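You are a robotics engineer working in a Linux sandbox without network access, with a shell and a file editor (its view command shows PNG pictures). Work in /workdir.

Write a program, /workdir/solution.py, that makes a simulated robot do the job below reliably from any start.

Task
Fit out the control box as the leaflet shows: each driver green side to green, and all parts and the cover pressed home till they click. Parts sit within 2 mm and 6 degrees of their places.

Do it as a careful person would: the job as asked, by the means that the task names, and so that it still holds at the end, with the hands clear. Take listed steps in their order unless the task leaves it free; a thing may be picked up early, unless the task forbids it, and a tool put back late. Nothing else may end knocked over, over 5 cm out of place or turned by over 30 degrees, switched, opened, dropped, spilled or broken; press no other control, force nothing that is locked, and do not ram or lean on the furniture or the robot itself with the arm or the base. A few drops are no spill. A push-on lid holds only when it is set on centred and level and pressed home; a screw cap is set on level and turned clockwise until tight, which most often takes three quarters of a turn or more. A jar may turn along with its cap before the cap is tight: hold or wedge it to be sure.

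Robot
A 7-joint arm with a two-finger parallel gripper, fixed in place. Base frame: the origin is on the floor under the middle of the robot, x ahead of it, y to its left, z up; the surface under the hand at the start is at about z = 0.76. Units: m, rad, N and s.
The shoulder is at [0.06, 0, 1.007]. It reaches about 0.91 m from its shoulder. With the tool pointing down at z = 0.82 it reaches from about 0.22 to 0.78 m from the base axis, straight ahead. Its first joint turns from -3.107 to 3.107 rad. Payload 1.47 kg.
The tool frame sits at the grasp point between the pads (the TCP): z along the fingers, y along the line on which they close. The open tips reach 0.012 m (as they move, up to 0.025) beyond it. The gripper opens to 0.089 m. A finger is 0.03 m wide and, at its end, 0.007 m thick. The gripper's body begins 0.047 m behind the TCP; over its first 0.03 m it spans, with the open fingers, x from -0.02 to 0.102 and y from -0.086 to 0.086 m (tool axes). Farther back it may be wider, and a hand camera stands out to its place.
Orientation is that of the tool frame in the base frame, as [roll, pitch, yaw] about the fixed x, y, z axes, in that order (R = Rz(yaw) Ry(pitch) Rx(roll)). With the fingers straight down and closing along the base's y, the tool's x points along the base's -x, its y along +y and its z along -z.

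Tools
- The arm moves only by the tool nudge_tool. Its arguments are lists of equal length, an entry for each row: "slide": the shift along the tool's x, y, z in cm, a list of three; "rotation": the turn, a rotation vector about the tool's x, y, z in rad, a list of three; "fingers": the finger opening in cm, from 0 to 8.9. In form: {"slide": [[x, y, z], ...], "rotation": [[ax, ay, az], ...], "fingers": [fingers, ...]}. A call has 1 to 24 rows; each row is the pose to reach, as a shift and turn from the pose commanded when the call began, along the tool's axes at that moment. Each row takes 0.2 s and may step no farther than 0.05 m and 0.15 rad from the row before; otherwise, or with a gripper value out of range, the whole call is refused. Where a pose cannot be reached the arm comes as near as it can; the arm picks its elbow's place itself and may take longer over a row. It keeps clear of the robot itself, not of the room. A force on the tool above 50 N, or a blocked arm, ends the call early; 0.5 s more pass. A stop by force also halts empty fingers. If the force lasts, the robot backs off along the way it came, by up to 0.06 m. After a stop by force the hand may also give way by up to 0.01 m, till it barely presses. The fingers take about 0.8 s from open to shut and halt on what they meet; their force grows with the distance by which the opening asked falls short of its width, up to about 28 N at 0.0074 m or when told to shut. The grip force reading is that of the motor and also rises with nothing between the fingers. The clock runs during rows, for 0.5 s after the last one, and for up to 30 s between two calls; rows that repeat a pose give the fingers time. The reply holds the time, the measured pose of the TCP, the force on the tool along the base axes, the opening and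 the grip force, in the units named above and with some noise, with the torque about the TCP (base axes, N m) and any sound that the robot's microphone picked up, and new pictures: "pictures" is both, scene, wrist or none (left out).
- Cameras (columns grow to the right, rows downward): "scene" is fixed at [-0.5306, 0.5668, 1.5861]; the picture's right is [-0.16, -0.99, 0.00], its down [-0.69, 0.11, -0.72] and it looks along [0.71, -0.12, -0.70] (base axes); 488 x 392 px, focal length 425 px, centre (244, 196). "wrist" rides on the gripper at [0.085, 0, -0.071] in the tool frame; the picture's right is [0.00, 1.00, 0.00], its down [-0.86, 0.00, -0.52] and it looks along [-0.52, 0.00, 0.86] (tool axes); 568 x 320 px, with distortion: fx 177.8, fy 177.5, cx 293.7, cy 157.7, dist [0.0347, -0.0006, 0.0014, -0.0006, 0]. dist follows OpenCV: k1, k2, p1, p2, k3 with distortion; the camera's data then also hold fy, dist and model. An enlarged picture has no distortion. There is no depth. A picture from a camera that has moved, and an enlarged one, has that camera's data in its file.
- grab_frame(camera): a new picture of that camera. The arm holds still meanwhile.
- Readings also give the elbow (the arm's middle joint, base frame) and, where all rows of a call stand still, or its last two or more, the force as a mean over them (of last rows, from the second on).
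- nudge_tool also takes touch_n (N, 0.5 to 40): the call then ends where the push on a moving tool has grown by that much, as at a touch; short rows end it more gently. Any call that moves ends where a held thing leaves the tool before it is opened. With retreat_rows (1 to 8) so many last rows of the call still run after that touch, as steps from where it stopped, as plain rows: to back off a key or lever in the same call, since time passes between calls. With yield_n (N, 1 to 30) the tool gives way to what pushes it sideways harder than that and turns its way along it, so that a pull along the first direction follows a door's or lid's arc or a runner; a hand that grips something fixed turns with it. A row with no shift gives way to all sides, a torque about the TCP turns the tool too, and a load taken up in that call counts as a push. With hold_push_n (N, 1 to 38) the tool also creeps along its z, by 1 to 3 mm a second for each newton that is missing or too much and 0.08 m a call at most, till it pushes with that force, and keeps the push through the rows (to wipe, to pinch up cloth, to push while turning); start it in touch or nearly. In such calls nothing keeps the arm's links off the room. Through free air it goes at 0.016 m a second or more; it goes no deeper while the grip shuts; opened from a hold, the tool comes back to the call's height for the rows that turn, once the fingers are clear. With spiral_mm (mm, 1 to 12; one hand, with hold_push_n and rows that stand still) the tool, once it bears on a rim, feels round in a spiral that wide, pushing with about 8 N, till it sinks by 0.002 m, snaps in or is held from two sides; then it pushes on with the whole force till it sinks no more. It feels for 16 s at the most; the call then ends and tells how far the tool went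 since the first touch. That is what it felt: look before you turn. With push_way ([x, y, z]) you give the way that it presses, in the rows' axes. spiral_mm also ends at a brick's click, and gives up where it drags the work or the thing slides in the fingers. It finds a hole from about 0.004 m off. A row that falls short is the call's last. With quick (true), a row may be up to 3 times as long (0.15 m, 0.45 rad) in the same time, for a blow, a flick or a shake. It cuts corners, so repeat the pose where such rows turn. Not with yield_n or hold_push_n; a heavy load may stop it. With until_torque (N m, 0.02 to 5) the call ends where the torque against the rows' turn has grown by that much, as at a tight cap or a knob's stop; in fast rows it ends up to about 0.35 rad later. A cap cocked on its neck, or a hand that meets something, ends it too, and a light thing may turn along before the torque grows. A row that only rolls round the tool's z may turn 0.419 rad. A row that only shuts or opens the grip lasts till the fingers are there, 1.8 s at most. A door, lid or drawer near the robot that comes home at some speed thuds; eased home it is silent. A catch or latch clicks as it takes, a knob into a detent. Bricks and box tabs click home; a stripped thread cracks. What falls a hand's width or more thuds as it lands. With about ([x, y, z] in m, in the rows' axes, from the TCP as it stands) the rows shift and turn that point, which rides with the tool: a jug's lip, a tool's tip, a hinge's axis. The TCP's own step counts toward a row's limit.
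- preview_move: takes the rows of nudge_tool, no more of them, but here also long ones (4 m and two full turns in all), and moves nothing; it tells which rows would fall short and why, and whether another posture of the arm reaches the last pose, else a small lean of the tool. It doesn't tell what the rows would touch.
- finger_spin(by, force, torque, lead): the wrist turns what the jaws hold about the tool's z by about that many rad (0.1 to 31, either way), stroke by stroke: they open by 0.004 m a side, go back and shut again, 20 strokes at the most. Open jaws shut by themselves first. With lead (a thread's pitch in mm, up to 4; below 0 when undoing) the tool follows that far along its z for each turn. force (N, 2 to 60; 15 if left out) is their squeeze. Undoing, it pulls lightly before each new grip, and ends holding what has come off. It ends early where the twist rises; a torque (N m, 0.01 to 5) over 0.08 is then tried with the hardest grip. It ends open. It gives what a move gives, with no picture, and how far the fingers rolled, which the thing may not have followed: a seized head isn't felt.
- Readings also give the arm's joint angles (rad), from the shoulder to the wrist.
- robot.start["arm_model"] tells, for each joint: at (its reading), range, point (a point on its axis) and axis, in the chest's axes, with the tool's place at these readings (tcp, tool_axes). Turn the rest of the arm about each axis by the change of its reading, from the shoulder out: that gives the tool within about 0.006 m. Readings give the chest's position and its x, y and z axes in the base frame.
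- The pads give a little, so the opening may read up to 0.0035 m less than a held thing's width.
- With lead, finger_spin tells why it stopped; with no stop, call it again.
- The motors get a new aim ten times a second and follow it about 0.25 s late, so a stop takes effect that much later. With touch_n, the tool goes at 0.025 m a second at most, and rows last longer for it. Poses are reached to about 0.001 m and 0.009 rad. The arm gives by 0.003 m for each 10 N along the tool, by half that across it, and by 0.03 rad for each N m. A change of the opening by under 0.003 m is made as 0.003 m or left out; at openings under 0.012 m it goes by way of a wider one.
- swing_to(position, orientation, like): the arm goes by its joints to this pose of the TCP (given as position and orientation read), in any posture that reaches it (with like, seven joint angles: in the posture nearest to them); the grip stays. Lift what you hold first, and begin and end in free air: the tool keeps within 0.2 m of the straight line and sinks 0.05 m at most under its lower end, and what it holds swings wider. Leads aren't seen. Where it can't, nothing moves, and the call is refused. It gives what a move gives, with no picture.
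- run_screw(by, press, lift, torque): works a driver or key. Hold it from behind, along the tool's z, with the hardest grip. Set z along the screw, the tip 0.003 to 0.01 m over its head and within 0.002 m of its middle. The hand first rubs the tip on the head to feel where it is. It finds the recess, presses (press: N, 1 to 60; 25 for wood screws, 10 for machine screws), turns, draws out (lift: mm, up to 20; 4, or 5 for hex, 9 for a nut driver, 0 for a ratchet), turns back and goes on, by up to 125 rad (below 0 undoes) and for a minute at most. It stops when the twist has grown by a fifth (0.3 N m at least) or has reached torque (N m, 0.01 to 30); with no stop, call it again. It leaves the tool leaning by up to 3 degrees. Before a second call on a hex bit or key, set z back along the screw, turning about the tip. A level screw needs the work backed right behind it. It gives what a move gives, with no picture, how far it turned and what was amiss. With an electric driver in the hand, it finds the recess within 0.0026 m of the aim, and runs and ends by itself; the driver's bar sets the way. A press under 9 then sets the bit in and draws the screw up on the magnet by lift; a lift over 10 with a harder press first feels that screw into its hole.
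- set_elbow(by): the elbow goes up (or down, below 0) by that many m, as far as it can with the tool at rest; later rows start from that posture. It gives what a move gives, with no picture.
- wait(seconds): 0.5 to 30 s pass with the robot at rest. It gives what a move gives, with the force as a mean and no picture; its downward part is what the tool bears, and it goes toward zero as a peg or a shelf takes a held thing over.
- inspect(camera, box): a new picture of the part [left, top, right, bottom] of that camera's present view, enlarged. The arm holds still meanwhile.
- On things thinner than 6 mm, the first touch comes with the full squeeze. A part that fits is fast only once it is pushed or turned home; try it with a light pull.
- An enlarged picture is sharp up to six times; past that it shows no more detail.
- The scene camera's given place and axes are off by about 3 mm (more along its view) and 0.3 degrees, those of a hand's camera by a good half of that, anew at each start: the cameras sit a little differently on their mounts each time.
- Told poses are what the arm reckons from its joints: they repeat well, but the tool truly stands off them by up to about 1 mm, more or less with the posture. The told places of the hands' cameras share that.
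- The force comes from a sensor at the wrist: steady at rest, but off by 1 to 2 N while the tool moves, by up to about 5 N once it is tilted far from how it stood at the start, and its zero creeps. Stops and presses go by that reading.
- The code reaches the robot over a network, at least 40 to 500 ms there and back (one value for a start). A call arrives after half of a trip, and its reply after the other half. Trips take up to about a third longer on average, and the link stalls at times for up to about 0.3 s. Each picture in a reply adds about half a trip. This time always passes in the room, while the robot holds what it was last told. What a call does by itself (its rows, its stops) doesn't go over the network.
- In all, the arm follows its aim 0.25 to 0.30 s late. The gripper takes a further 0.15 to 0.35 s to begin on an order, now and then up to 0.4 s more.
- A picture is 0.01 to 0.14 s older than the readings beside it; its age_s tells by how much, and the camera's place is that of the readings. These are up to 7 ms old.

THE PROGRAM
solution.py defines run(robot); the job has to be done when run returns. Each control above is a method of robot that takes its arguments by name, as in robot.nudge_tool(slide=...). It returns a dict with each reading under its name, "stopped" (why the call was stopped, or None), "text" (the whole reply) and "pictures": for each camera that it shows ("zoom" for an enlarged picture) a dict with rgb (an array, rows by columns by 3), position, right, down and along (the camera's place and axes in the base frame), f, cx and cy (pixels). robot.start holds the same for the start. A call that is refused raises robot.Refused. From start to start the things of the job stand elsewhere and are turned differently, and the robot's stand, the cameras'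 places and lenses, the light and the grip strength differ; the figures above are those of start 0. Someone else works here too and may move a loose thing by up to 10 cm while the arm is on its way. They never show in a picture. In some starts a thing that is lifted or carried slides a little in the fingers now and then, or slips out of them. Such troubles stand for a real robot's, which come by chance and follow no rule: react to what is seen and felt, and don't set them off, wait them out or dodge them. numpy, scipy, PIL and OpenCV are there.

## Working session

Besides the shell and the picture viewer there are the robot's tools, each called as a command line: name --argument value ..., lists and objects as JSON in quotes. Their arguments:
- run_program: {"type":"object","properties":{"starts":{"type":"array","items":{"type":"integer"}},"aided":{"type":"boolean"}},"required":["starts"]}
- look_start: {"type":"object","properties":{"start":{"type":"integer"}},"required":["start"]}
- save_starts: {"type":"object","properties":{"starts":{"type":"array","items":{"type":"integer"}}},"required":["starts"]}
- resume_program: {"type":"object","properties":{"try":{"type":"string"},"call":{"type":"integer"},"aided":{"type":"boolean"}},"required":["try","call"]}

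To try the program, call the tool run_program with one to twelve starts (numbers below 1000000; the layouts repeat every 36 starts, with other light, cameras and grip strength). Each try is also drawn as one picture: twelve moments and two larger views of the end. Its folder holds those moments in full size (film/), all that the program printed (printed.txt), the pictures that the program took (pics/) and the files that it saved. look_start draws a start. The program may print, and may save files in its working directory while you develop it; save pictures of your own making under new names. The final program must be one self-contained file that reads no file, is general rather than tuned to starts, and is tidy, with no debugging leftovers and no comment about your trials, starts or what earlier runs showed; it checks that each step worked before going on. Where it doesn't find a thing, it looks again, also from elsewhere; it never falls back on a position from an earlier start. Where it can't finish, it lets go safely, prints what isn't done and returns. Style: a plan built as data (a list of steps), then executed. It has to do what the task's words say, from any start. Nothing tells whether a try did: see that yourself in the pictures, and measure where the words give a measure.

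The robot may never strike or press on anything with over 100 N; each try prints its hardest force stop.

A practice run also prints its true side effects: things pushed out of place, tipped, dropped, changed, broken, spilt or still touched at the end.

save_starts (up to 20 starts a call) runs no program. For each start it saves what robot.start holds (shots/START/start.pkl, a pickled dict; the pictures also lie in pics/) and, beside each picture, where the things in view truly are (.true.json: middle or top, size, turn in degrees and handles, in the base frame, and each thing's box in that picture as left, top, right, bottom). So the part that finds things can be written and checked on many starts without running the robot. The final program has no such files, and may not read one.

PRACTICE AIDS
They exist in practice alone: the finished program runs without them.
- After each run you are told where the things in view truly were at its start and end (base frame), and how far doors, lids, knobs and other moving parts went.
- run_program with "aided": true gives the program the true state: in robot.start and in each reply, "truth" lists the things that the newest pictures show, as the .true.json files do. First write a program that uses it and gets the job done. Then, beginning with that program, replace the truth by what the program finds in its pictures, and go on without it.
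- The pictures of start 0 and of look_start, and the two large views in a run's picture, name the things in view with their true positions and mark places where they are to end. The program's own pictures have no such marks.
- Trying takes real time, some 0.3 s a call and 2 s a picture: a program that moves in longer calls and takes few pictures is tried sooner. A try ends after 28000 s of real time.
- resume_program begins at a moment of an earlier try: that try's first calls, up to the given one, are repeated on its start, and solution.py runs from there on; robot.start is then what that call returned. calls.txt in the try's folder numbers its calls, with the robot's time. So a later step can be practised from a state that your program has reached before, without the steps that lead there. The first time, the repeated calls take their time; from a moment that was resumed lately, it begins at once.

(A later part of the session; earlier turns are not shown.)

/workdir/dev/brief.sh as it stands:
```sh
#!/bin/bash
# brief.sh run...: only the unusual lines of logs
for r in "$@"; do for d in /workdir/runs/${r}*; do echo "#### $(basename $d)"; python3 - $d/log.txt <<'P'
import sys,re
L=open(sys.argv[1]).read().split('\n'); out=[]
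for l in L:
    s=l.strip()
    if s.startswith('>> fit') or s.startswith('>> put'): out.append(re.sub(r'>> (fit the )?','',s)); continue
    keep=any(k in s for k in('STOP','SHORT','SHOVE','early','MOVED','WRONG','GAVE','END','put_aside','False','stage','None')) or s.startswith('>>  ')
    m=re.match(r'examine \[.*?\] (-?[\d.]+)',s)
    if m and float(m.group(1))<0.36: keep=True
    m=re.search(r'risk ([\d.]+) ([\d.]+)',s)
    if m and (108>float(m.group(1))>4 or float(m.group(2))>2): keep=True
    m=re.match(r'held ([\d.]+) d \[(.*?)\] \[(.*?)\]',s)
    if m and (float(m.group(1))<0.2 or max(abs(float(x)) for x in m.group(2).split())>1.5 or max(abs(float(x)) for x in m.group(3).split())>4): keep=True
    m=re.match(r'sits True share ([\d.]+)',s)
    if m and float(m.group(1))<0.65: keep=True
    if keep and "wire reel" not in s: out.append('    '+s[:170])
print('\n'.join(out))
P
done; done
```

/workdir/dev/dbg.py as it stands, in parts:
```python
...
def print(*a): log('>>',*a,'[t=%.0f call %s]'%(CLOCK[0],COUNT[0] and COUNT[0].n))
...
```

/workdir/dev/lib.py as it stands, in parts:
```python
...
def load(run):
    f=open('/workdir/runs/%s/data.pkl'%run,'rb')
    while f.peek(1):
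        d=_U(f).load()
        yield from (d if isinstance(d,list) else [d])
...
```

```bash
cd /workdir && bash dev/brief.sh 027
```

```text
#### 027_start4
    stage [ 606. -420.  760.] head 0.45 edge [544.   0. 760.] cover [ 715. -298.  760.] box [708. -86. 760.] mount [-0.7  1.6  2.2]
X driver [t=31 call 23]
    STOP stopped in row 3: the force on the tool passed its limit at 50 N (the  ['heard: snap'] tip [663. -60. 788.] F [ 0.91 -0.96 26.31] w 20.400000000000002
Y driver [t=177 call 101]
Z driver [t=320 call 176]
    examine [ 882. -296.  768.] 0.09 [ 885. -299.  765.] tilt 0 head 77 err 307.6,-3 pic 14
    examine [ 915. -265.  768.] 0.12 [ 901. -254.  775.] tilt 100 head 166 err 280.2,97 pic 15
    examine [ 893. -257.  768.] 0.07 [ 894. -265.  768.] tilt 102 head 135 err 282.6,99 pic 16
extruder driver [t=514 call 280]
    >>   the fingers don't hold it as they should [t=539 call 291]
10 A fuse [t=686 call 369]
20 A fuse [t=796 call 432]
bed relay [t=899 call 492]
put on the cover [t=1009 call 555]
    grasp 63.9 tip [ 697. -298.  803.] z [ 0.12  0.02 -0.99] cam 0.2 open 54/40 cov 0.33 strain 0.0 risk 62.0 0.0
    early touch 7.4 [0.5 0.4 0.7]
    >> END cpu 106 rss 381 [(-1, -1), (-1, -1), (-1, -1)] [t=1060 call 586]
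#### 027_start6
    stage [ 454. -400.  760.] head 0.30 edge [392.   0. 760.] cover [ 494. -153.  760.] box [512. 115. 760.] mount [ 0.2  0.9 -0.5]
X driver [t=32 call 23]
Y driver [t=176 call 99]
    STOP stopped in row 6: the held thing left the tool; the commanded pose is  [] tip [518. 271. 843.] F [-0.4 -0.2 -0.7] w 0.0
    SHORT 404 0.41 q [ 0.63  0.17 -0.09  2.23  0.02  0.48  2.19] twist -2.22 tip [518. 271. 843.] call 115
    >>   stopped in row 6: the held thing left the tool [t=208 call 115]
    examine [517. 261. 768.] 0.00   pic 7
    examine [519. 325. 773.] 0.34 [509. 326. 775.] tilt 95 head -1 err 0.5,0 pic 8
    STOP stopped in row 5: the held thing left the tool; the commanded pose is  [] tip [ 466. -340.  836.] F [-0.1 -0.2 -0.1] w 0.0
    SHORT 391 1.58 q [-0.34  0.34 -0.38  1.96  0.16  0.87 -2.54] twist 2.42 tip [ 466. -340.  836.] call 179
    >>   stopped in row 5: the held thing left the tool [t=342 call 179]
    examine [ 466. -341.  768.] 0.00   pic 10
    >>   the fingers don't hold it as they should [t=469 call 243]
    STOP stopped in row 3: the held thing left the tool; the commanded pose is  [] tip [ 465. -400.  808.] F [-0.2 -0.9 -0.4] w 0.0
    SHORT 13 0.00 q [-0.52  0.5  -0.29  1.8   0.17  0.87 -0.6 ] twist 0.48 tip [ 465. -400.  808.] call 246
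    >>   stopped in row 3: the held thing left the tool [t=478 call 246]
    examine [ 464. -400.  771.] 0.35 [ 464. -401.  765.] tilt 0 head 108 err 0.6,0 pic 18
    held 0.33 d [ 1.2 -0.   0.5] [ 0.1 -4.3  0.1] pic 21
Z driver [t=707 call 365]
    STOP stopped in row 4: the held thing left the tool; the commanded pose is  ['heard: thud'] tip [567. -46. 896.] F [-0.5 -0.9 -0.6] w 0.0
    SHORT 379 0.60 q [ 0.09  0.17 -0.19  1.97  0.04  1.    2.12] twist -2.15 tip [567. -46. 896.] call 380
    >>   stopped in row 4: the held thing left the tool [t=738 call 380]
    examine [564. -48. 768.] 0.00   pic 23
    examine [ 723. -207.  768.] 0.09 [ 759. -199.  766.] tilt 0 head 163 err 74.7,-119 pic 24
    examine [ 687. -177.  768.] 0.12 [ 742. -199.  771.] tilt 120 head -88 err 90.9,1 pic 25
    examine [452. 258. 768.] 0.00   pic 25
    examine [634. 280. 768.] 0.06 [636. 263. 771.] tilt 95 head 50 err 184.6,91 pic 26
    examine [636. 300. 768.] 0.05 [632. 268. 771.] tilt 95 head 69 err 184.8,91 pic 27
    examine [ 730. -202.  768.] 0.08 [ 751. -167.  769.] tilt 85 head 116 err 66.2,-34 pic 28
    examine [ 712. -374.  768.] 0.05 [ 717. -364.  771.] tilt 120 head 105 err 233.9,1 pic 29
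    examine [ 680. -180.  768.] 0.07 [ 687. -176.  771.] tilt 120 head -78 err 129.7,1 pic 30
    >>   the Z driver is nowhere to be seen [t=852 call 461]
    examine [564. -48. 768.] 0.00   pic 30
    examine [ 723. -207.  768.] 0.09 [ 738. -204.  766.] tilt 0 head 73 err 93.6,-119 pic 31
    examine [ 687. -141.  768.] 0.00   pic 31
    examine [636. 302. 768.] 0.10 [648. 283. 770.] tilt 85 head 151 err 199.7,81 pic 32
    examine [634. 278. 768.] 0.09 [636. 257. 772.] tilt 81 head 64 err 180.5,77 pic 33
    examine [ 714. -382.  768.] 0.06 [ 716. -363.  771.] tilt 120 head 102 err 232.5,1 pic 34
    examine [ 710. -202.  768.] 0.07 [ 686. -172.  772.] tilt 113 head -73 err 129.0,-6 pic 35
    examine [ 686. -150.  768.] 0.05 [ 683. -156.  771.] tilt 120 head 84 err 130.0,1 pic 36
    >>   the Z driver is nowhere to be seen [t=960 call 537]
    examine [564. -48. 768.] 0.00   pic 36
    examine [ 723. -187.  768.] 0.06 [ 766. -173.  766.] tilt 0 head 176 err 54.0,-119 pic 37
    examine [ 677. -143.  768.] 0.04 [ 683. -164.  768.] tilt 102 head 95 err 130.9,-17 pic 38
    examine [ 730. -202.  768.] 0.08 [ 760. -196.  766.] tilt 0 head 160 err 71.9,-119 pic 39
    examine [634. 302. 768.] 0.08 [648. 283. 772.] tilt 121 head 156 err 199.6,117 pic 40
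    examine [634. 282. 768.] 0.07 [634. 263. 771.] tilt 95 head 77 err 182.6,91 pic 41
    SHORT 242 0.01 q [-3.06 -0.95  1.71  0.51  1.13  2.03 -0.23] twist -0.02 tip [ 665. -145. 1084.] call 607
    >>   the arm fell short [t=1069 call 607]
    SHORT 36 0.01 q [-3.06 -0.94  1.71  0.51  1.13  2.03 -0.23] twist -0.02 tip [ 663. -144. 1090.] call 609
    stage [ 454. -400.  760.] head 0.30 edge [392.   0. 760.] cover [ 493. -154.  760.] box [512. 115. 760.] mount [ 0.4  0.7 -0.3]
    examine [564. -48. 768.] 0.00   pic 41
    examine [ 723. -187.  768.] 0.05 [ 748. -175.  766.] tilt 0 head -108 err 70.7,-119 pic 42
    examine [ 723. -207.  768.] 0.07 [ 740. -203.  768.] tilt 102 head -158 err 97.6,-17 pic 43
    examine [654. 288. 768.] 0.00   pic 43
    examine [616. 278. 768.] 0.00   pic 43
    examine [656. 278. 768.] 0.08 [637. 266. 773.] tilt 104 head 61 err 187.2,100 pic 44
    examine [636. 282. 768.] 0.08 [643. 274. 773.] tilt 104 head 64 err 196.9,100 pic 45
    examine [ 710. -202.  768.] 0.06 [ 751. -169.  765.] tilt 0 head 76 err 65.9,-119 pic 46
    examine [ 728. -178.  768.] 0.09 [ 746. -192.  771.] tilt 90 head -128 err 86.3,-29 pic 47
    SHORT 26 0.05 q [-3.06 -1.32  1.68  1.17  1.4   1.42 -1.77] twist 1.26 tip [ 656. -385.  841.] call 711
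    examine [ 714. -380.  768.] 0.02 [ 720. -369.  771.] tilt 106 head 132 err 238.7,-13 pic 48
    >>   the Z driver is nowhere to be seen [t=1219 call 717]
    examine [564. -48. 768.] 0.00   pic 48
    examine [ 723. -187.  768.] 0.05 [ 747. -183.  765.] tilt 0 head 168 err 74.9,-119 pic 49
    examine [ 687. -143.  768.] 0.14 [ 744. -158.  779.] tilt 110 head -110 err 73.1,-9 pic 50
    examine [ 690. -182.  768.] 0.12 [ 733. -194.  770.] tilt 117 head -106 err 97.0,-2 pic 51
    examine [636. 298. 768.] 0.05 [635. 265. 771.] tilt 95 head 71 err 184.7,91 pic 52
    examine [636. 278. 768.] 0.07 [634. 264. 771.] tilt 95 head 74 err 183.4,91 pic 53
    examine [ 710. -202.  768.] 0.05 [ 689. -169.  773.] tilt 95 head -57 err 123.5,-24 pic 54
    examine [ 690. -180.  768.] 0.04 [ 683. -158.  768.] tilt 102 head -71 err 129.3,-17 pic 55
    examine [ 684. -140.  768.] 0.05 [ 680. -157.  768.] tilt 102 head -94 err 134.8,-17 pic 56
    >>   the Z driver is nowhere to be seen [t=1342 call 803]
    examine [564. -48. 768.] 0.00   pic 56
    examine [ 723. -187.  768.] 0.05 [ 766. -174.  767.] tilt 6 head 175 err 55.1,-113 pic 57
    examine [ 723. -207.  768.] 0.06 [ 748. -173.  766.] tilt 0 head -105 err 69.8,-119 pic 58
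    examine [638. 304. 768.] 0.00   pic 58
    examine [638. 300. 768.] 0.00   pic 58
    examine [634. 280. 768.] 0.05 [632. 268. 771.] tilt 98 head 69 err 184.9,94 pic 59
    examine [ 710. -206.  768.] 0.06 [ 686. -172.  772.] tilt 111 head -76 err 129.2,-8 pic 60
    examine [ 712. -394.  768.] 0.02 [ 722. -368.  771.] tilt 120 head 126 err 236.1,1 pic 61
    examine [638. 302. 768.] 0.14 [636. 265. 771.] tilt 95 head 71 err 185.6,91 pic 62
    >>   the Z driver is nowhere to be seen [t=1463 call 883]
    examine [564. -48. 768.] 0.00   pic 62
    examine [ 701. -141.  768.] 0.13 [ 753. -157.  774.] tilt 103 head 165 err 65.9,-16 pic 63
    examine [ 681. -129.  768.] 0.05 [ 682. -156.  768.] tilt 102 head -85 err 131.4,-17 pic 64
    examine [ 730. -222.  768.] 0.08 [ 762. -186.  771.] tilt 95 head -100 err 68.4,-24 pic 65
    examine [638. 298. 768.] 0.07 [648. 279. 771.] tilt 120 head 144 err 198.4,116 pic 66
    examine [634. 278. 768.] 0.09 [626. 278. 771.] tilt 82 head 77 err 187.2,78 pic 67
    examine [ 712. -394.  768.] 0.02 [ 708. -372.  771.] tilt 95 head 77 err 242.7,-24 pic 68
    examine [ 710. -202.  768.] 0.09 [ 743. -194.  771.] tilt 95 head -178 err 89.6,-24 pic 69
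    examine [ 730. -222.  768.] 0.08 [ 762. -186.  771.] tilt 95 head -99 err 68.9,-24 pic 70
    >>   the Z driver is nowhere to be seen [t=1598 call 971]
    stage [ 454. -400.  760.] head 0.30 edge [392.   0. 760.] cover [ 492. -154.  760.] box [512. 116. 760.] mount [ 0.2  0.9 -0.3]
    examine [564. -48. 768.] 0.00   pic 70
    examine [ 697. -135.  768.] 0.13 [ 753. -157.  776.] tilt 104 head 164 err 66.6,-15 pic 71
    examine [ 723. -187.  768.] 0.06 [ 760. -159.  777.] tilt 44 head 163 err 59.8,-75 pic 72
    examine [638. 284. 768.] 0.00   pic 72
    examine [636. 302. 768.] 0.09 [633. 286. 771.] tilt 91 head -115 err 187.7,87 pic 73
    examine [616. 280. 768.] 0.13 [636. 262. 771.] tilt 95 head 54 err 183.8,91 pic 74
    examine [636. 282. 768.] 0.09 [646. 279. 767.] tilt 22 head -25 err 197.5,18 pic 75
    examine [ 712. -400.  768.] 0.03 [ 708. -377.  771.] tilt 95 head 76 err 247.3,-24 pic 76
    examine [ 710. -200.  768.] 0.11 [ 747. -204.  774.] tilt 94 head 159 err 89.8,-25 pic 77
    examine [ 730. -222.  768.] 0.08 [ 762. -187.  771.] tilt 95 head -99 err 69.2,-24 pic 78
    >>   the Z driver is nowhere to be seen [t=1766 call 1083]
    examine [564. -48. 768.] 0.00   pic 78
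    examine [ 723. -187.  768.] 0.08 [ 754. -169.  775.] tilt 109 head 70 err 59.3,-10 pic 79
    examine [ 681. -149.  768.] 0.07 [ 686. -171.  772.] tilt 113 head -73 err 129.1,-6 pic 80
    examine [638. 302. 768.] 0.11 [643. 283. 771.] tilt 120 head 148 err 197.2,116 pic 81
    examine [640. 300. 768.] 0.12 [635. 262. 771.] tilt 95 head 64 err 183.6,91 pic 82
    examine [616. 278. 768.] 0.05 [632. 268. 772.] tilt 92 head 66 err 184.7,88 pic 83
    examine [656. 280. 768.] 0.07 [636. 263. 769.] tilt 90 head 52 err 184.8,86 pic 84
    examine [ 712. -394.  768.] 0.02 [ 708. -375.  771.] tilt 95 head 72 err 245.1,-24 pic 85
    examine [ 710. -204.  768.] 0.10 [ 748. -204.  773.] tilt 91 head 158 err 89.6,-28 pic 86
    examine [ 730. -222.  768.] 0.08 [ 740. -196.  770.] tilt 97 head -106 err 92.0,-22 pic 87
    >>   the Z driver is nowhere to be seen [t=1914 call 1178]
    examine [564. -48. 768.] 0.00   pic 87
    examine [ 661. -141.  768.] 0.04 [ 681. -154.  774.] tilt 123 head 118 err 134.1,4 pic 88
    examine [ 701. -139.  768.] 0.10 [ 742. -150.  779.] tilt 154 head 74 err 72.7,35 pic 89
    examine [638. 302. 768.] 0.00   pic 89
    examine [636. 302. 768.] 0.00   pic 89
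    examine [656. 284. 768.] 0.09 [637. 292. 800.] tilt 86 head -24 err 201.0,82 pic 90
    SHORT 48 1.29 q [-2.43 -0.93  2.09  0.39  0.86  1.99 -1.4 ] twist 1.22 tip [ 606.  307. 1076.] call 1222
    >>   the arm fell short [t=1984 call 1222]
    SHORT 40 0.00 q [-2.43 -0.92  2.09  0.39  0.86  1.99 -1.4 ] twist 1.23 tip [ 605.  306. 1078.] call 1224
    >>   the arm fell short [t=1986 call 1224]
    SHORT 41 0.00 q [-2.43 -0.92  2.09  0.39  0.86  1.99 -1.4 ] twist 1.23 tip [ 605.  306. 1079.] call 1226
    >>   the arm fell short [t=1989 call 1226]
    SHORT 41 0.00 q [-2.44 -0.92  2.1   0.38  0.85  2.   -1.39] twist 1.23 tip [ 605.  306. 1081.] call 1228
    >>   the arm fell short [t=1991 call 1228]
    SHORT 41 0.00 q [-2.44 -0.92  2.11  0.38  0.85  2.   -1.39] twist 1.23 tip [ 605.  306. 1082.] call 1230
    >>   the arm fell short [t=1993 call 1230]
    examine [564. -48. 768.] 0.00   pic 90
    examine [ 677. -141.  768.] 0.07 [ 697. -173.  798.] tilt 76 head 84 err 121.5,-43 pic 91
    examine [ 723. -187.  768.] 0.07 [ 767. -174.  770.] tilt 44 head 163 err 57.0,-75 pic 92
    examine [616. 278. 768.] 0.11 [636. 263. 771.] tilt 95 head 59 err 184.3,91 pic 93
    examine [638. 302. 768.] 0.12 [636. 263. 771.] tilt 95 head 69 err 183.7,91 pic 94
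    examine [618. 280. 768.] 0.04 [639. 266. 771.] tilt 95 head 141 err 182.4,91 pic 95
    examine [658. 278. 768.] 0.12 [636. 263. 771.] tilt 95 head 62 err 184.9,91 pic 96
    examine [ 710. -202.  768.] 0.09 [ 743. -194.  771.] tilt 95 head -178 err 89.6,-24 pic 97
    examine [ 684. -138.  768.] 0.04 [ 682. -158.  771.] tilt 120 head 40 err 127.4,1 pic 98
    examine [638. 304. 768.] 0.12 [643. 284. 772.] tilt 123 head 155 err 197.5,119 pic 99
    >>   the Z driver is nowhere to be seen [t=2126 call 1322]
    examine [564. -48. 768.] 0.00   pic 99
    examine [ 723. -187.  768.] 0.07 [ 764. -182.  767.] tilt 3 head 162 err 59.7,-116 pic 100
    examine [ 685. -147.  768.] 0.07 [ 724. -194.  771.] tilt 95 head -45 err 98.9,-24 pic 101
    examine [ 670. -184.  768.] 0.04 [ 680. -153.  768.] tilt 102 head -57 err 130.6,-17 pic 102
    examine [636. 300. 768.] 0.04 [641. 267. 771.] tilt 95 head 131 err 185.2,91 pic 103
    examine [616. 278. 768.] 0.05 [637. 267. 771.] tilt 100 head 140 err 182.0,96 pic 104
    examine [656. 278. 768.] 0.07 [636. 265. 771.] tilt 95 head 48 err 186.1,91 pic 105
    examine [ 710. -206.  768.] 0.07 [ 741. -199.  771.] tilt 95 head 178 err 93.4,-24 pic 106
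    examine [ 730. -222.  768.] 0.08 [ 762. -185.  771.] tilt 95 head -99 err 67.7,-24 pic 107
    examine [ 714. -380.  768.] 0.02 [ 715. -374.  773.] tilt 89 head 136 err 245.6,-30 pic 108
    >>   the Z driver is nowhere to be seen [t=2267 call 1416]
    stage [ 454. -400.  760.] head 0.30 edge [392.   0. 760.] cover [ 493. -153.  760.] box [512. 115. 760.] mount [ 0.4  0.8 -0.2]
    examine [564. -48. 768.] 0.00   pic 108
    examine [ 723. -187.  768.] 0.04 [ 683. -178.  768.] tilt 102 head -87 err 134.9,-17 pic 109
    examine [ 685. -147.  768.] 0.06 [ 687. -174.  779.] tilt 105 head -77 err 128.9,-14 pic 110
    examine [634. 300. 768.] 0.06 [635. 265. 771.] tilt 95 head 72 err 184.3,91 pic 111
    examine [634. 300. 768.] 0.07 [636. 263. 771.] tilt 95 head 53 err 185.0,91 pic 112
    examine [634. 280. 768.] 0.04 [629. 271. 771.] tilt 118 head 31 err 184.8,114 pic 113
    examine [ 710. -206.  768.] 0.11 [ 741. -202.  771.] tilt 97 head 165 err 94.2,-22 pic 114
    examine [ 730. -222.  768.] 0.11 [ 763. -189.  765.] tilt 6 head 163 err 65.9,-113 pic 115
    examine [ 714. -382.  768.] 0.02 [ 722. -410.  771.] tilt 120 head 116 err 274.5,1 pic 116
    >>   the Z driver is nowhere to be seen [t=2426 call 1524]
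    >> GAVE UP [t=2433 call 1526]
    >> END cpu 374 rss 429 [(-1, -1), (-1, -1), (-1, -1)] [t=2433 call 1526]
#### 027_start7
    stage [ 506. -420.  760.] head 0.30 edge [444.   0. 760.] cover [ 536. -273.  760.] box [540. -37. 760.] mount [ 2.8 -0.5 -1.8]
< truncated lines 190-231 >
...0.17 d [ 0.   0.1 -0.3] [0.2 0.3 0. ] pic 56
    early touch 7.3 [-0.1 -1.4  0.2]
    >> END cpu 122 rss 414 [(-1, -1), (-1, -1), (-1, -1)] [t=1433 call 718]
#### 027_start8
    stage [ 590. -460.  760.] head 0.30 edge [540.   0. 760.] cover [ 659. -298.  760.] box [650. -56. 760.] mount [ 0.6 -2.1 -1.4]
X driver [t=36 call 23]
Y driver [t=200 call 101]
Z driver [t=362 call 179]
    >>   the fingers don't hold it as they should [t=387 call 190]
    examine [590. 113. 767.] 0.00   pic 14
    SHORT 66 0.01 q [-0.95  1.33  0.21  0.39 -2.61 -1.19  1.77] twist 1.08 tip [ 600. -392.  845.] call 214
    >>   the arm fell short [t=436 call 214]
    SHORT 36 0.75 q [-0.95  1.26  0.16  0.44 -2.56 -1.2   1.79] twist 1.07 tip [ 599. -390.  871.] call 216
    >>   the arm fell short [t=439 call 216]
    SHORT 36 0.75 q [-0.92  1.23  0.03  0.41 -2.44 -1.25  1.8 ] twist 1.06 tip [ 599. -388.  898.] call 218
    >>   the arm fell short [t=442 call 218]
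    SHORT 13 0.00 q [-0.79  1.2  -0.61  0.51 -1.83 -1.37  1.68] twist 1.07 tip [ 596. -388.  912.] call 219
    SHORT 36 0.75 q [-0.77  1.18 -0.61  0.56 -1.84 -1.36  1.67] twist 1.07 tip [ 596. -388.  912.] call 220
    >>   the arm fell short [t=445 call 220]
    SHORT 14 0.01 q [-0.79  1.2  -0.65  0.46 -1.81 -1.4   1.73] twist 1.06 tip [ 596. -387.  926.] call 221
    SHORT 35 0.73 q [-0.78  1.21 -0.69  0.43 -1.8  -1.41  1.76] twist 1.05 tip [ 595. -385.  926.] call 222
    >>   the arm fell short [t=447 call 222]
    examine [599. 199. 768.] 0.00   pic 15
    SHORT 47 0.09 q [ 0.77  0.87 -1.18  0.81 -2.32 -1.64  3.07] twist -0.31 tip [ 552.  194. 1031.] call 227
    >>   the arm fell short [t=457 call 227]
    SHORT 9 0.01 q [ 0.78  0.86 -1.18  0.82 -2.32 -1.65  3.07] twist -0.31 tip [ 550.  193. 1037.] call 228
    SHORT 55 0.01 q [-0.38  1.21 -1.04  0.42 -2.07 -1.58  2.33] twist 0.58 tip [ 585. -271.  896.] call 229
    >>   the arm fell short [t=463 call 229]
    SHORT 8 0.00 q [-0.41  1.23 -1.07  0.34 -2.03 -1.62  2.37] twist 0.58 tip [ 583. -270.  904.] call 230
    SHORT 196 0.01 q [-0.39  1.21 -1.08  0.41 -2.03 -1.6   2.32] twist 0.59 tip [ 582. -277.  901.] call 231
    >>   the arm fell short [t=466 call 231]
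    SHORT 202 0.01 q [-0.35  1.21 -1.25  0.47 -1.89 -1.64  2.28] twist 0.59 tip [ 580. -276.  915.] call 233
    >>   the arm fell short [t=469 call 233]
    SHORT 7 0.00 q [-0.35  1.2  -1.3   0.47 -1.84 -1.66  2.28] twist 0.59 tip [ 579. -275.  923.] call 234
    SHORT 202 0.01 q [-0.33  1.2  -1.32  0.51 -1.83 -1.65  2.25] twist 0.60 tip [ 579. -279.  922.] call 235
    >>   the arm fell short [t=471 call 235]
    examine [599. 199. 768.] 0.00   pic 15
    SHORT 48 0.09 q [ 0.78  0.89 -1.23  0.81 -2.27 -1.66  3.06] twist -0.31 tip [ 552.  195. 1030.] call 239
    >>   the arm fell short [t=480 call 239]
    SHORT 9 0.01 q [ 0.8   0.87 -1.24  0.83 -2.28 -1.65  3.05] twist -0.31 tip [ 552.  194. 1036.] call 240
    SHORT 55 0.00 q [-0.34  1.21 -1.13  0.49 -2.   -1.59  2.28] twist 0.59 tip [ 584. -272.  897.] call 241
    >>   the arm fell short [t=485 call 241]
    SHORT 205 0.01 q [-0.33  1.21 -1.27  0.49 -1.88 -1.64  2.27] twist 0.59 tip [ 581. -271.  912.] call 243
    >>   the arm fell short [t=489 call 243]
    SHORT 8 0.00 q [-0.34  1.21 -1.28  0.46 -1.86 -1.66  2.29] twist 0.59 tip [ 580. -270.  919.] call 244
    SHORT 206 0.00 q [-0.33  1.2  -1.27  0.5  -1.88 -1.65  2.26] twist 0.59 tip [ 579. -273.  918.] call 245
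    >>   the arm fell short [t=493 call 245]
    SHORT 9 0.00 q [-0.34  1.19 -1.28  0.49 -1.88 -1.66  2.27] twist 0.59 tip [ 576. -272.  924.] call 246
    SHORT 206 0.01 q [-0.33  1.19 -1.29  0.51 -1.87 -1.66  2.25] twist 0.60 tip [ 576. -276.  924.] call 247
    >>   the arm fell short [t=495 call 247]
    examine [599. 199. 768.] 0.00   pic 15
    SHORT 49 0.09 q [ 0.78  0.89 -1.23  0.82 -2.27 -1.66  3.06] twist -0.31 tip [ 552.  194. 1029.] call 251
    >>   the arm fell short [t=504 call 251]
    SHORT 9 0.01 q [ 0.79  0.88 -1.24  0.81 -2.28 -1.66  3.06] twist -0.31 tip [ 551.  193. 1036.] call 252
    SHORT 56 0.01 q [-0.37  1.23 -1.08  0.42 -2.03 -1.59  2.33] twist 0.58 tip [ 586. -269.  893.] call 253
    >>   the arm fell short [t=509 call 253]
    SHORT 8 0.00 q [-0.4   1.24 -1.13  0.34 -1.97 -1.63  2.36] twist 0.58 tip [ 584. -268.  901.] call 254
    SHORT 196 0.01 q [-0.4   1.24 -1.17  0.38 -1.93 -1.62  2.33] twist 0.59 tip [ 583. -275.  899.] call 255
    >>   the arm fell short [t=512 call 255]
    SHORT 9 0.00 q [-0.42  1.24 -1.16  0.33 -1.93 -1.64  2.35] twist 0.59 tip [ 581. -274.  905.] call 256
    SHORT 196 0.00 q [-0.32  1.22 -1.29  0.53 -1.85 -1.63  2.24] twist 0.60 tip [ 581. -278.  904.] call 257
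    >>   the arm fell short [t=515 call 257]
    SHORT 202 0.01 q [-0.34  1.21 -1.3   0.49 -1.84 -1.65  2.26] twist 0.60 tip [ 579. -277.  919.] call 259
    >>   the arm fell short [t=518 call 259]
    examine [599. 199. 768.] 0.00   pic 15
    SHORT 48 0.09 q [ 0.79  0.88 -1.22  0.83 -2.29 -1.65  3.06] twist -0.31 tip [ 552.  194. 1030.] call 263
    >>   the arm fell short [t=526 call 263]
    SHORT 9 0.00 q [ 0.78  0.88 -1.22  0.81 -2.29 -1.66  3.06] twist -0.31 tip [ 550.  193. 1036.] call 264
    SHORT 55 0.01 q [-0.3   1.24 -1.3   0.55 -1.84 -1.62  2.25] twist 0.58 tip [ 586. -271.  895.] call 265
    >>   the arm fell short [t=532 call 265]
    SHORT 205 0.01 q [-0.33  1.23 -1.33  0.48 -1.81 -1.65  2.28] twist 0.58 tip [ 584. -270.  910.] call 267
    >>   the arm fell short [t=535 call 267]
    SHORT 8 0.00 q [-0.32  1.22 -1.33  0.5  -1.81 -1.66  2.27] twist 0.58 tip [ 582. -269.  917.] call 268
    SHORT 207 0.00 q [-0.31  1.21 -1.32  0.53 -1.83 -1.65  2.25] twist 0.59 tip [ 582. -271.  917.] call 269
    >>   the arm fell short [t=537 call 269]
    SHORT 213 0.01 q [-0.32  1.18 -1.28  0.53 -1.87 -1.65  2.25] twist 0.59 tip [ 580. -271.  931.] call 271
    >>   the arm fell short [t=540 call 271]
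    examine [599. 199. 768.] 0.00   pic 15
    SHORT 48 0.09 q [ 0.79  0.89 -1.23  0.82 -2.27 -1.66  3.06] twist -0.31 tip [ 551.  195. 1030.] call 275
    >>   the arm fell short [t=549 call 275]
    SHORT 9 0.01 q [ 0.8   0.87 -1.24  0.84 -2.28 -1.65  3.06] twist -0.32 tip [ 550.  193. 1037.] call 276
    SHORT 58 0.00 q [-0.34  1.23 -1.19  0.48 -1.94 -1.61  2.29] twist 0.58 tip [ 585. -268.  895.] call 277
    >>   the arm fell short [t=555 call 277]
    SHORT 7 0.00 q [-0.34  1.22 -1.19  0.47 -1.94 -1.62  2.29] twist 0.58 tip [ 583. -268.  903.] call 278
    SHORT 198 0.02 q [-0.36  1.23 -1.21  0.45 -1.92 -1.61  2.28] twist 0.60 tip [ 583. -275.  901.] call 279
    >>   the arm fell short [t=557 call 279]
    SHORT 8 0.00 q [-0.33  1.21 -1.24  0.49 -1.9  -1.62  2.26] twist 0.59 tip [ 582. -274.  908.] call 280
    SHORT 199 0.00 q [-0.32  1.22 -1.32  0.53 -1.83 -1.64  2.24] twist 0.60 tip [ 581. -276.  908.] call 281
    >>   the arm fell short [t=560 call 281]
    SHORT 205 0.01 q [-0.34  1.2  -1.27  0.49 -1.88 -1.64  2.26] twist 0.60 tip [ 580. -275.  922.] call 283
    >>   the arm fell short [t=563 call 283]
    examine [599. 199. 768.] 0.00   pic 15
    SHORT 48 0.09 q [ 0.79  0.89 -1.23  0.82 -2.28 -1.65  3.06] twist -0.31 tip [ 552.  195. 1030.] call 287
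    >>   the arm fell short [t=571 call 287]
    SHORT 9 0.01 q [ 0.79  0.87 -1.23  0.83 -2.28 -1.66  3.06] twist -0.31 tip [ 551.  194. 1036.] call 288
    SHORT 56 0.01 q [-0.37  1.21 -1.05  0.43 -2.06 -1.58  2.33] twist 0.58 tip [ 585. -271.  898.] call 289
    >>   the arm fell short [t=577 call 289]
    SHORT 6 0.01 q [-0.27  1.23 -1.38  0.58 -1.78 -1.64  2.23] twist 0.58 tip [ 584. -270.  906.] call 290
    SHORT 199 0.01 q [-0.35  1.25 -1.37  0.44 -1.76 -1.66  2.29] twist 0.59 tip [ 583. -275.  905.] call 291
    >>   the arm fell short [t=580 call 291]
    SHORT 6 0.00 q [-0.34  1.24 -1.38  0.46 -1.76 -1.67  2.28] twist 0.59 tip [ 582. -274.  915.] call 292
    SHORT 200 0.01 q [-0.36  1.24 -1.39  0.44 -1.75 -1.67  2.29] twist 0.59 tip [ 582. -277.  914.] call 293
    >>   the arm fell short [t=582 call 293]
    SHORT 8 0.00 q [-0.34  1.2  -1.31  0.49 -1.84 -1.65  2.26] twist 0.59 tip [ 579. -276.  922.] call 294
    SHORT 202 0.00 q [-0.34  1.21 -1.31  0.48 -1.84 -1.65  2.26] twist 0.60 tip [ 578. -279.  921.] call 295
    >>   the arm fell short [t=585 call 295]
    examine [599. 199. 768.] 0.00   pic 15
    SHORT 48 0.09 q [ 0.79  0.89 -1.24  0.82 -2.27 -1.66  3.06] twist -0.31 tip [ 552.  194. 1030.] call 299
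    >>   the arm fell short [t=593 call 299]
    SHORT 9 0.01 q [ 0.78  0.88 -1.24  0.81 -2.27 -1.67  3.06] twist -0.31 tip [ 551.  193. 1036.] call 300
    SHORT 56 0.01 q [-0.38  1.22 -1.06  0.42 -2.05 -1.58  2.33] twist 0.58 tip [ 587. -271.  898.] call 301
    >>   the arm fell short [t=599 call 301]
    SHORT 206 0.01 q [-0.35  1.19 -1.14  0.45 -1.99 -1.61  2.31] twist 0.58 tip [ 585. -269.  912.] call 303
    >>   the arm fell short [t=602 call 303]
    SHORT 8 0.00 q [-0.32  1.18 -1.2   0.52 -1.95 -1.62  2.28] twist 0.58 tip [ 583. -268.  919.] call 304
    SHORT 202 0.01 q [-0.34  1.19 -1.2   0.48 -1.94 -1.61  2.28] twist 0.59 tip [ 583. -275.  916.] call 305
    >>   the arm fell short [t=604 call 305]
    SHORT 210 0.01 q [-0.36  1.18 -1.21  0.45 -1.93 -1.64  2.29] twist 0.59 tip [ 581. -274.  930.] call 307
    >>   the arm fell short [t=608 call 307]
    examine [599. 199. 768.] 0.00   pic 15
    SHORT 48 0.10 q [ 0.78  0.89 -1.22  0.82 -2.28 -1.65  3.05] twist -0.30 tip [ 552.  195. 1030.] call 311
    >>   the arm fell short [t=616 call 311]
    SHORT 9 0.00 q [ 0.77  0.88 -1.22  0.79 -2.28 -1.67  3.06] twist -0.30 tip [ 550.  194. 1037.] call 312
    SHORT 55 0.01 q [-0.35  1.21 -1.09  0.48 -2.02 -1.58  2.29] twist 0.59 tip [ 586. -271.  895.] call 313
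    >>   the arm fell short [t=622 call 313]
    SHORT 205 0.01 q [-0.32  1.2  -1.25  0.51 -1.89 -1.62  2.26] twist 0.59 tip [ 584. -271.  911.] call 315
    >>   the arm fell short [t=626 call 315]
    SHORT 9 0.00 q [-0.35  1.21 -1.24  0.45 -1.89 -1.64  2.29] twist 0.59 tip [ 583. -270.  917.] call 316
    SHORT 205 0.00 q [-0.35  1.21 -1.25  0.45 -1.88 -1.64  2.29] twist 0.59 tip [ 582. -273.  917.] call 317
    >>   the arm fell short [t=628 call 317]
    SHORT 8 0.00 q [-0.35  1.2  -1.26  0.46 -1.87 -1.65  2.28] twist 0.59 tip [ 581. -273.  924.] call 318
    SHORT 206 0.01 q [-0.31  1.19 -1.29  0.55 -1.86 -1.64  2.23] twist 0.60 tip [ 580. -275.  924.] call 319
    >>   the arm fell short [t=630 call 319]
    examine [599. 199. 768.] 0.00   pic 15
    SHORT 48 0.09 q [ 0.76  0.87 -1.16  0.8  -2.32 -1.64  3.08] twist -0.31 tip [ 553.  195. 1030.] call 323
    >>   the arm fell short [t=639 call 323]
    SHORT 9 0.01 q [ 0.79  0.85 -1.18  0.83 -2.33 -1.64  3.07] twist -0.31 tip [ 551.  194. 1036.] call 324
    SHORT 55 0.00 q [-0.35  1.2  -1.04  0.48 -2.08 -1.57  2.3 ] twist 0.59 tip [ 584. -271.  895.] call 325
    >>   the arm fell short [t=645 call 325]
    SHORT 8 0.00 q [-0.41  1.23 -1.1   0.34 -2.   -1.62  2.36] twist 0.59 tip [ 582. -269.  903.] call 326
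    SHORT 195 0.02 q [-0.3   1.23 -1.34  0.56 -1.81 -1.63  2.22] twist 0.60 tip [ 583. -278.  902.] call 327
    >>   the arm fell short [t=647 call 327]
    SHORT 8 0.00 q [-0.41  1.25 -1.32  0.35 -1.78 -1.67  2.33] twist 0.60 tip [ 580. -276.  909.] call 328
    SHORT 195 0.00 q [-0.32  1.23 -1.34  0.53 -1.8  -1.64  2.23] twist 0.61 tip [ 580. -280.  908.] call 329
    >>   the arm fell short [t=650 call 329]
    SHORT 6 0.01 q [-0.29  1.21 -1.35  0.58 -1.81 -1.64  2.2 ] twist 0.61 tip [ 579. -280.  916.] call 330
    SHORT 192 0.01 q [-0.38  1.24 -1.34  0.44 -1.78 -1.66  2.27] twist 0.61 tip [ 579. -286.  913.] call 331
    >>   the arm fell short [t=652 call 331]
    examine [599. 199. 768.] 0.00   pic 15
    SHORT 48 0.09 q [ 0.78  0.89 -1.22  0.82 -2.28 -1.66  3.06] twist -0.31 tip [ 552.  194. 1030.] call 335
    >>   the arm fell short [t=661 call 335]
    SHORT 9 0.01 q [ 0.79  0.88 -1.23  0.82 -2.29 -1.66  3.06] twist -0.31 tip [ 551.  192. 1036.] call 336
    SHORT 57 0.00 q [-0.39  1.22 -1.02  0.39 -2.08 -1.59  2.34] twist 0.58 tip [ 585. -269.  894.] call 337
    >>   the arm fell short [t=667 call 337]
    SHORT 206 0.01 q [-0.36  1.22 -1.2   0.43 -1.93 -1.63  2.31] twist 0.58 tip [ 584. -268.  909.] call 339
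    >>   the arm fell short [t=671 call 339]
    SHORT 8 0.00 q [-0.33  1.19 -1.21  0.5  -1.94 -1.63  2.28] twist 0.58 tip [ 581. -267.  916.] call 340
    SHORT 207 0.00 q [-0.34  1.2  -1.21  0.48 -1.92 -1.63  2.28] twist 0.59 tip [ 581. -270.  915.] call 341
    >>   the arm fell short [t=673 call 341]
    SHORT 214 0.01 q [-0.34  1.18 -1.21  0.47 -1.93 -1.65  2.29] twist 0.59 tip [ 579. -269.  928.] call 343
    >>   the arm fell short [t=677 call 343]
    examine [599. 199. 768.] 0.00   pic 15
    SHORT 48 0.09 q [ 0.79  0.89 -1.24  0.82 -2.27 -1.66  3.06] twist -0.31 tip [ 552.  195. 1030.] call 347
    >>   the arm fell short [t=685 call 347]
    SHORT 10 0.01 q [ 0.79  0.89 -1.24  0.81 -2.27 -1.66  3.06] twist -0.31 tip [ 550.  194. 1036.] call 348
    SHORT 56 0.01 q [-0.37  1.22 -1.04  0.43 -2.06 -1.58  2.33] twist 0.58 tip [ 585. -270.  894.] call 349
    >>   the arm fell short [t=691 call 349]
    SHORT 206 0.01 q [-0.32  1.2  -1.22  0.51 -1.93 -1.62  2.27] twist 0.58 tip [ 584. -269.  911.] call 351
    >>   the arm fell short [t=694 call 351]
    SHORT 213 0.01 q [-0.31  1.18 -1.27  0.51 -1.88 -1.64  2.27] twist 0.58 tip [ 584. -269.  928.] call 353
    >>   the arm fell short [t=697 call 353]
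    SHORT 5 0.01 q [-0.28  1.16 -1.3   0.57 -1.87 -1.64  2.24] twist 0.58 tip [ 582. -269.  938.] call 354
    SHORT 209 0.01 q [-0.37  1.19 -1.29  0.42 -1.84 -1.66  2.3 ] twist 0.59 tip [ 581. -276.  933.] call 355
    >>   the arm fell short [t=700 call 355]
    examine [599. 199. 768.] 0.00   pic 15
    SHORT 48 0.09 q [ 0.78  0.89 -1.23  0.81 -2.27 -1.66  3.06] twist -0.31 tip [ 552.  195. 1030.] call 359
    >>   the arm fell short [t=708 call 359]
    SHORT 9 0.01 q [ 0.79  0.89 -1.24  0.81 -2.27 -1.67  3.06] twist -0.31 tip [ 551.  194. 1036.] call 360
    SHORT 56 0.01 q [-0.38  1.22 -1.04  0.41 -2.06 -1.58  2.33] twist 0.58 tip [ 586. -270.  894.] call 361
    >>   the arm fell short [t=714 call 361]
    SHORT 208 0.01 q [-0.36  1.2  -1.09  0.44 -2.02 -1.6   2.31] twist 0.59 tip [ 585. -267.  909.] call 363
    >>   the arm fell short [t=718 call 363]
    SHORT 9 0.00 q [-0.33  1.18 -1.13  0.49 -2.   -1.61  2.29] twist 0.59 tip [ 583. -267.  916.] call 364
    SHORT 208 0.00 q [-0.33  1.19 -1.17  0.5  -1.96 -1.62  2.27] twist 0.59 tip [ 583. -269.  915.] call 365
    >>   the arm fell short [t=720 call 365]
    SHORT 7 0.01 q [-0.31  1.19 -1.26  0.52 -1.89 -1.64  2.25] twist 0.59 tip [ 582. -269.  924.] call 366
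    SHORT 208 0.01 q [-0.3   1.2  -1.32  0.55 -1.84 -1.65  2.23] twist 0.60 tip [ 581. -273.  923.] call 367
    >>   the arm fell short [t=722 call 367]
    >> GAVE UP [t=722 call 367]
    >> END cpu 44 rss 366 [(-1, -1), (-1, -1), (-1, -1)] [t=722 call 367]
```

```bash
cd /workdir && sed -i "s/^print('\\\\n'.join(out))/n=0\nfor o in out:\n    n=n+1 if o.startswith(' ') else 0\n    if n<=9: print(o)\n    elif n==10: print('    ...')/" dev/brief.sh && bash dev/brief.sh 027_start7; sed -n '/fit the Z/,/SHORT/p' runs/027_start8/log.txt | cut -c1-160; ls shots | head -30; python3 - <<'E'
import pickle,numpy as np
np.set_printoptions(precision=4,suppress=True)
s=pickle.load(open('/workdir/shots/0/start.pkl','rb')); m=s['arm_model']
for k in m: print(k,np.array(m[k]))
E
```

```text
#### 027_start7
    stage [ 506. -420.  760.] head 0.30 edge [444.   0. 760.] cover [ 536. -273.  760.] box [540. -37. 760.] mount [ 2.8 -0.5 -1.8]
X driver [t=38 call 23]
    STOP stopped in row 3: the force on the tool passed its limit at 50 N (the  ['heard: snap'] tip [578. -71. 788.] F [ 2.68 -0.05 25.35] w 20.400000000000002
Y driver [t=201 call 102]
Z driver [t=373 call 182]
    examine [ 782. -244.  768.] 0.07 [ 795. -243.  768.] tilt 102 head -113 err 279.9,102 pic 14
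    examine [ 817. -215.  768.] 0.12 [ 816. -222.  770.] tilt 81 head -99 err 285.5,81 pic 15
    examine [ 793. -207.  768.] 0.07 [ 790. -218.  770.] tilt 11 head -9 err 258.2,11 pic 16
    STOP stopped in row 7: the held thing left the tool; the commanded pose is  [] tip [ 506. -421.  817.] F [0.5 0.  0.4] w 0.0
    SHORT 20 0.59 q [-1.88  0.96  1.13  1.87 -0.47  0.62 -0.99] twist 1.20 tip [ 506. -421.  817.] call 239
    >>   stopped in row 7: the held thing left the tool [t=499 call 239]
extruder driver [t=705 call 337]
    examine [644. -68. 768.] 0.00   pic 26
    examine [647. -69. 768.] 0.00   pic 26
    SHORT 83 0.03 q [ 0.05  0.8   0.21  0.44 -0.16  1.9   0.05] twist -0.01 tip [ 679.   68. 1086.] call 348
    >>   the arm fell short [t=723 call 348]
    SHORT 41 0.00 q [ 0.06  0.82  0.2   0.41 -0.16  1.92  0.05] twist -0.01 tip [ 678.   68. 1088.] call 350
    >>   the arm fell short [t=726 call 350]
    SHORT 42 0.00 q [ 0.06  0.79  0.17  0.46 -0.13  1.9   0.04] twist -0.01 tip [ 677.   68. 1089.] call 352
    >>   the arm fell short [t=728 call 352]
    SHORT 41 0.00 q [ 0.07  0.79  0.13  0.45 -0.1   1.9   0.04] twist -0.01 tip [ 676.   68. 1091.] call 354
    ...
10 A fuse [t=1023 call 513]
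    held 0.13 d [-0.2  0.1 -0. ] [0.  0.8 0. ] pic 39
20 A fuse [t=1139 call 571]
bed relay [t=1260 call 632]
    held 0.10 d [-0.   0.  -0.4] [-0.1 -0.8  0.1] pic 51
put on the cover [t=1383 call 692]
    held 0.16 d [-0.  -0.1 -0.7] [ 0.   0.8 -0. ] pic 55
    held 0.17 d [ 0.   0.1 -0.3] [0.2 0.3 0. ] pic 56
    early touch 7.3 [-0.1 -1.4  0.2]
    >> END cpu 122 rss 414 [(-1, -1), (-1, -1), (-1, -1)] [t=1433 call 718]
>> fit the Z driver [t=362 call 179]
== ck 64078_179
  examine [588. 112. 768.] 0.51 [596. 114. 768.] tilt 102 head -168 err 0.4,0 pic 14
   grasp 0.6 tip [594. 114. 761.] z [ 0.  0. -1.] cam 0.2 open 30/20 cov 0.90 strain 0.0 risk 0.0 0.0
>>   the fingers don't hold it as they should [t=387 call 190]
== ck 64078_192
  examine [590. 113. 767.] 0.00   pic 14
  examine [597. 202. 768.] 0.52 [605. 200. 769.] tilt 102 head -169 err 0.7,0 pic 15
   grasp 4.3 tip [614. 202. 771.] z [ 0.67  0.12 -0.73] cam 0.2 open 30/20 cov 0.83 strain 0.0 risk 0.0 0.0
   gripped w 20.3 held [-8.3 -0.  19.9]
   weight 0.46
     SHORT 66 0.01 q [-0.95  1.33  0.21  0.39 -2.61 -1.19  1.77] twist 1.08 tip [ 600. -392.  845.] call 214
0
1
10
11
12
13
14
15
16
17
18
19
2
3
4
5
6
7
8
9
at [ 0.9648 -0.3178 -0.6641  2.1705 -0.2058  1.2317 -2.7468]
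range [[-3.0543  3.0543]
 [-2.0246  2.0595]
 [-3.0543  3.0543]
 [-0.0524  3.1591]
 [-3.0543  3.0543]
 [-1.6581  3.1067]
 [-3.0543  3.0543]]
point [[ 0.06    0.      0.    ]
 [ 0.06    0.      0.    ]
 [ 0.0078 -0.0753  0.2783]
 [ 0.0568 -0.0614  0.2912]
 [ 0.3843  0.0579  0.2487]
 [ 0.3843  0.0579  0.2487]
 [ 0.4544  0.0871  0.1517]]
axis [[ 0.      0.      1.    ]
 [-0.822   0.5695  0.    ]
 [-0.178  -0.2569  0.9499]
 [-0.3138  0.9297  0.1927]
 [ 0.8704  0.3628 -0.333 ]
 [-0.3847  0.923   0.    ]
 [-0.0003 -0.0001 -1.    ]]
slides [False False False False False False False]
tcp [0.4544 0.0871 0.0019]
tool_axes [[-1.     -0.0001  0.0003]
 [-0.0001  1.     -0.0001]
 [-0.0003 -0.0001 -1.    ]]
```

```bash
cd /workdir && python3 - <<'E'
import cv2,glob,numpy as np
f=sorted(glob.glob('runs/027_start6/film/*')); print([x.split('/')[-1] for x in f][-4:])
im=cv2.imread('runs/027_start6/film.png'); print(im.shape); cv2.imwrite('/tmp/m.png',im[600:])
E
```

```text
['08_1296s.png', '09_1595s.png', '10_2074s.png', '11_2433s.png']
(1000, 1280, 3)
```

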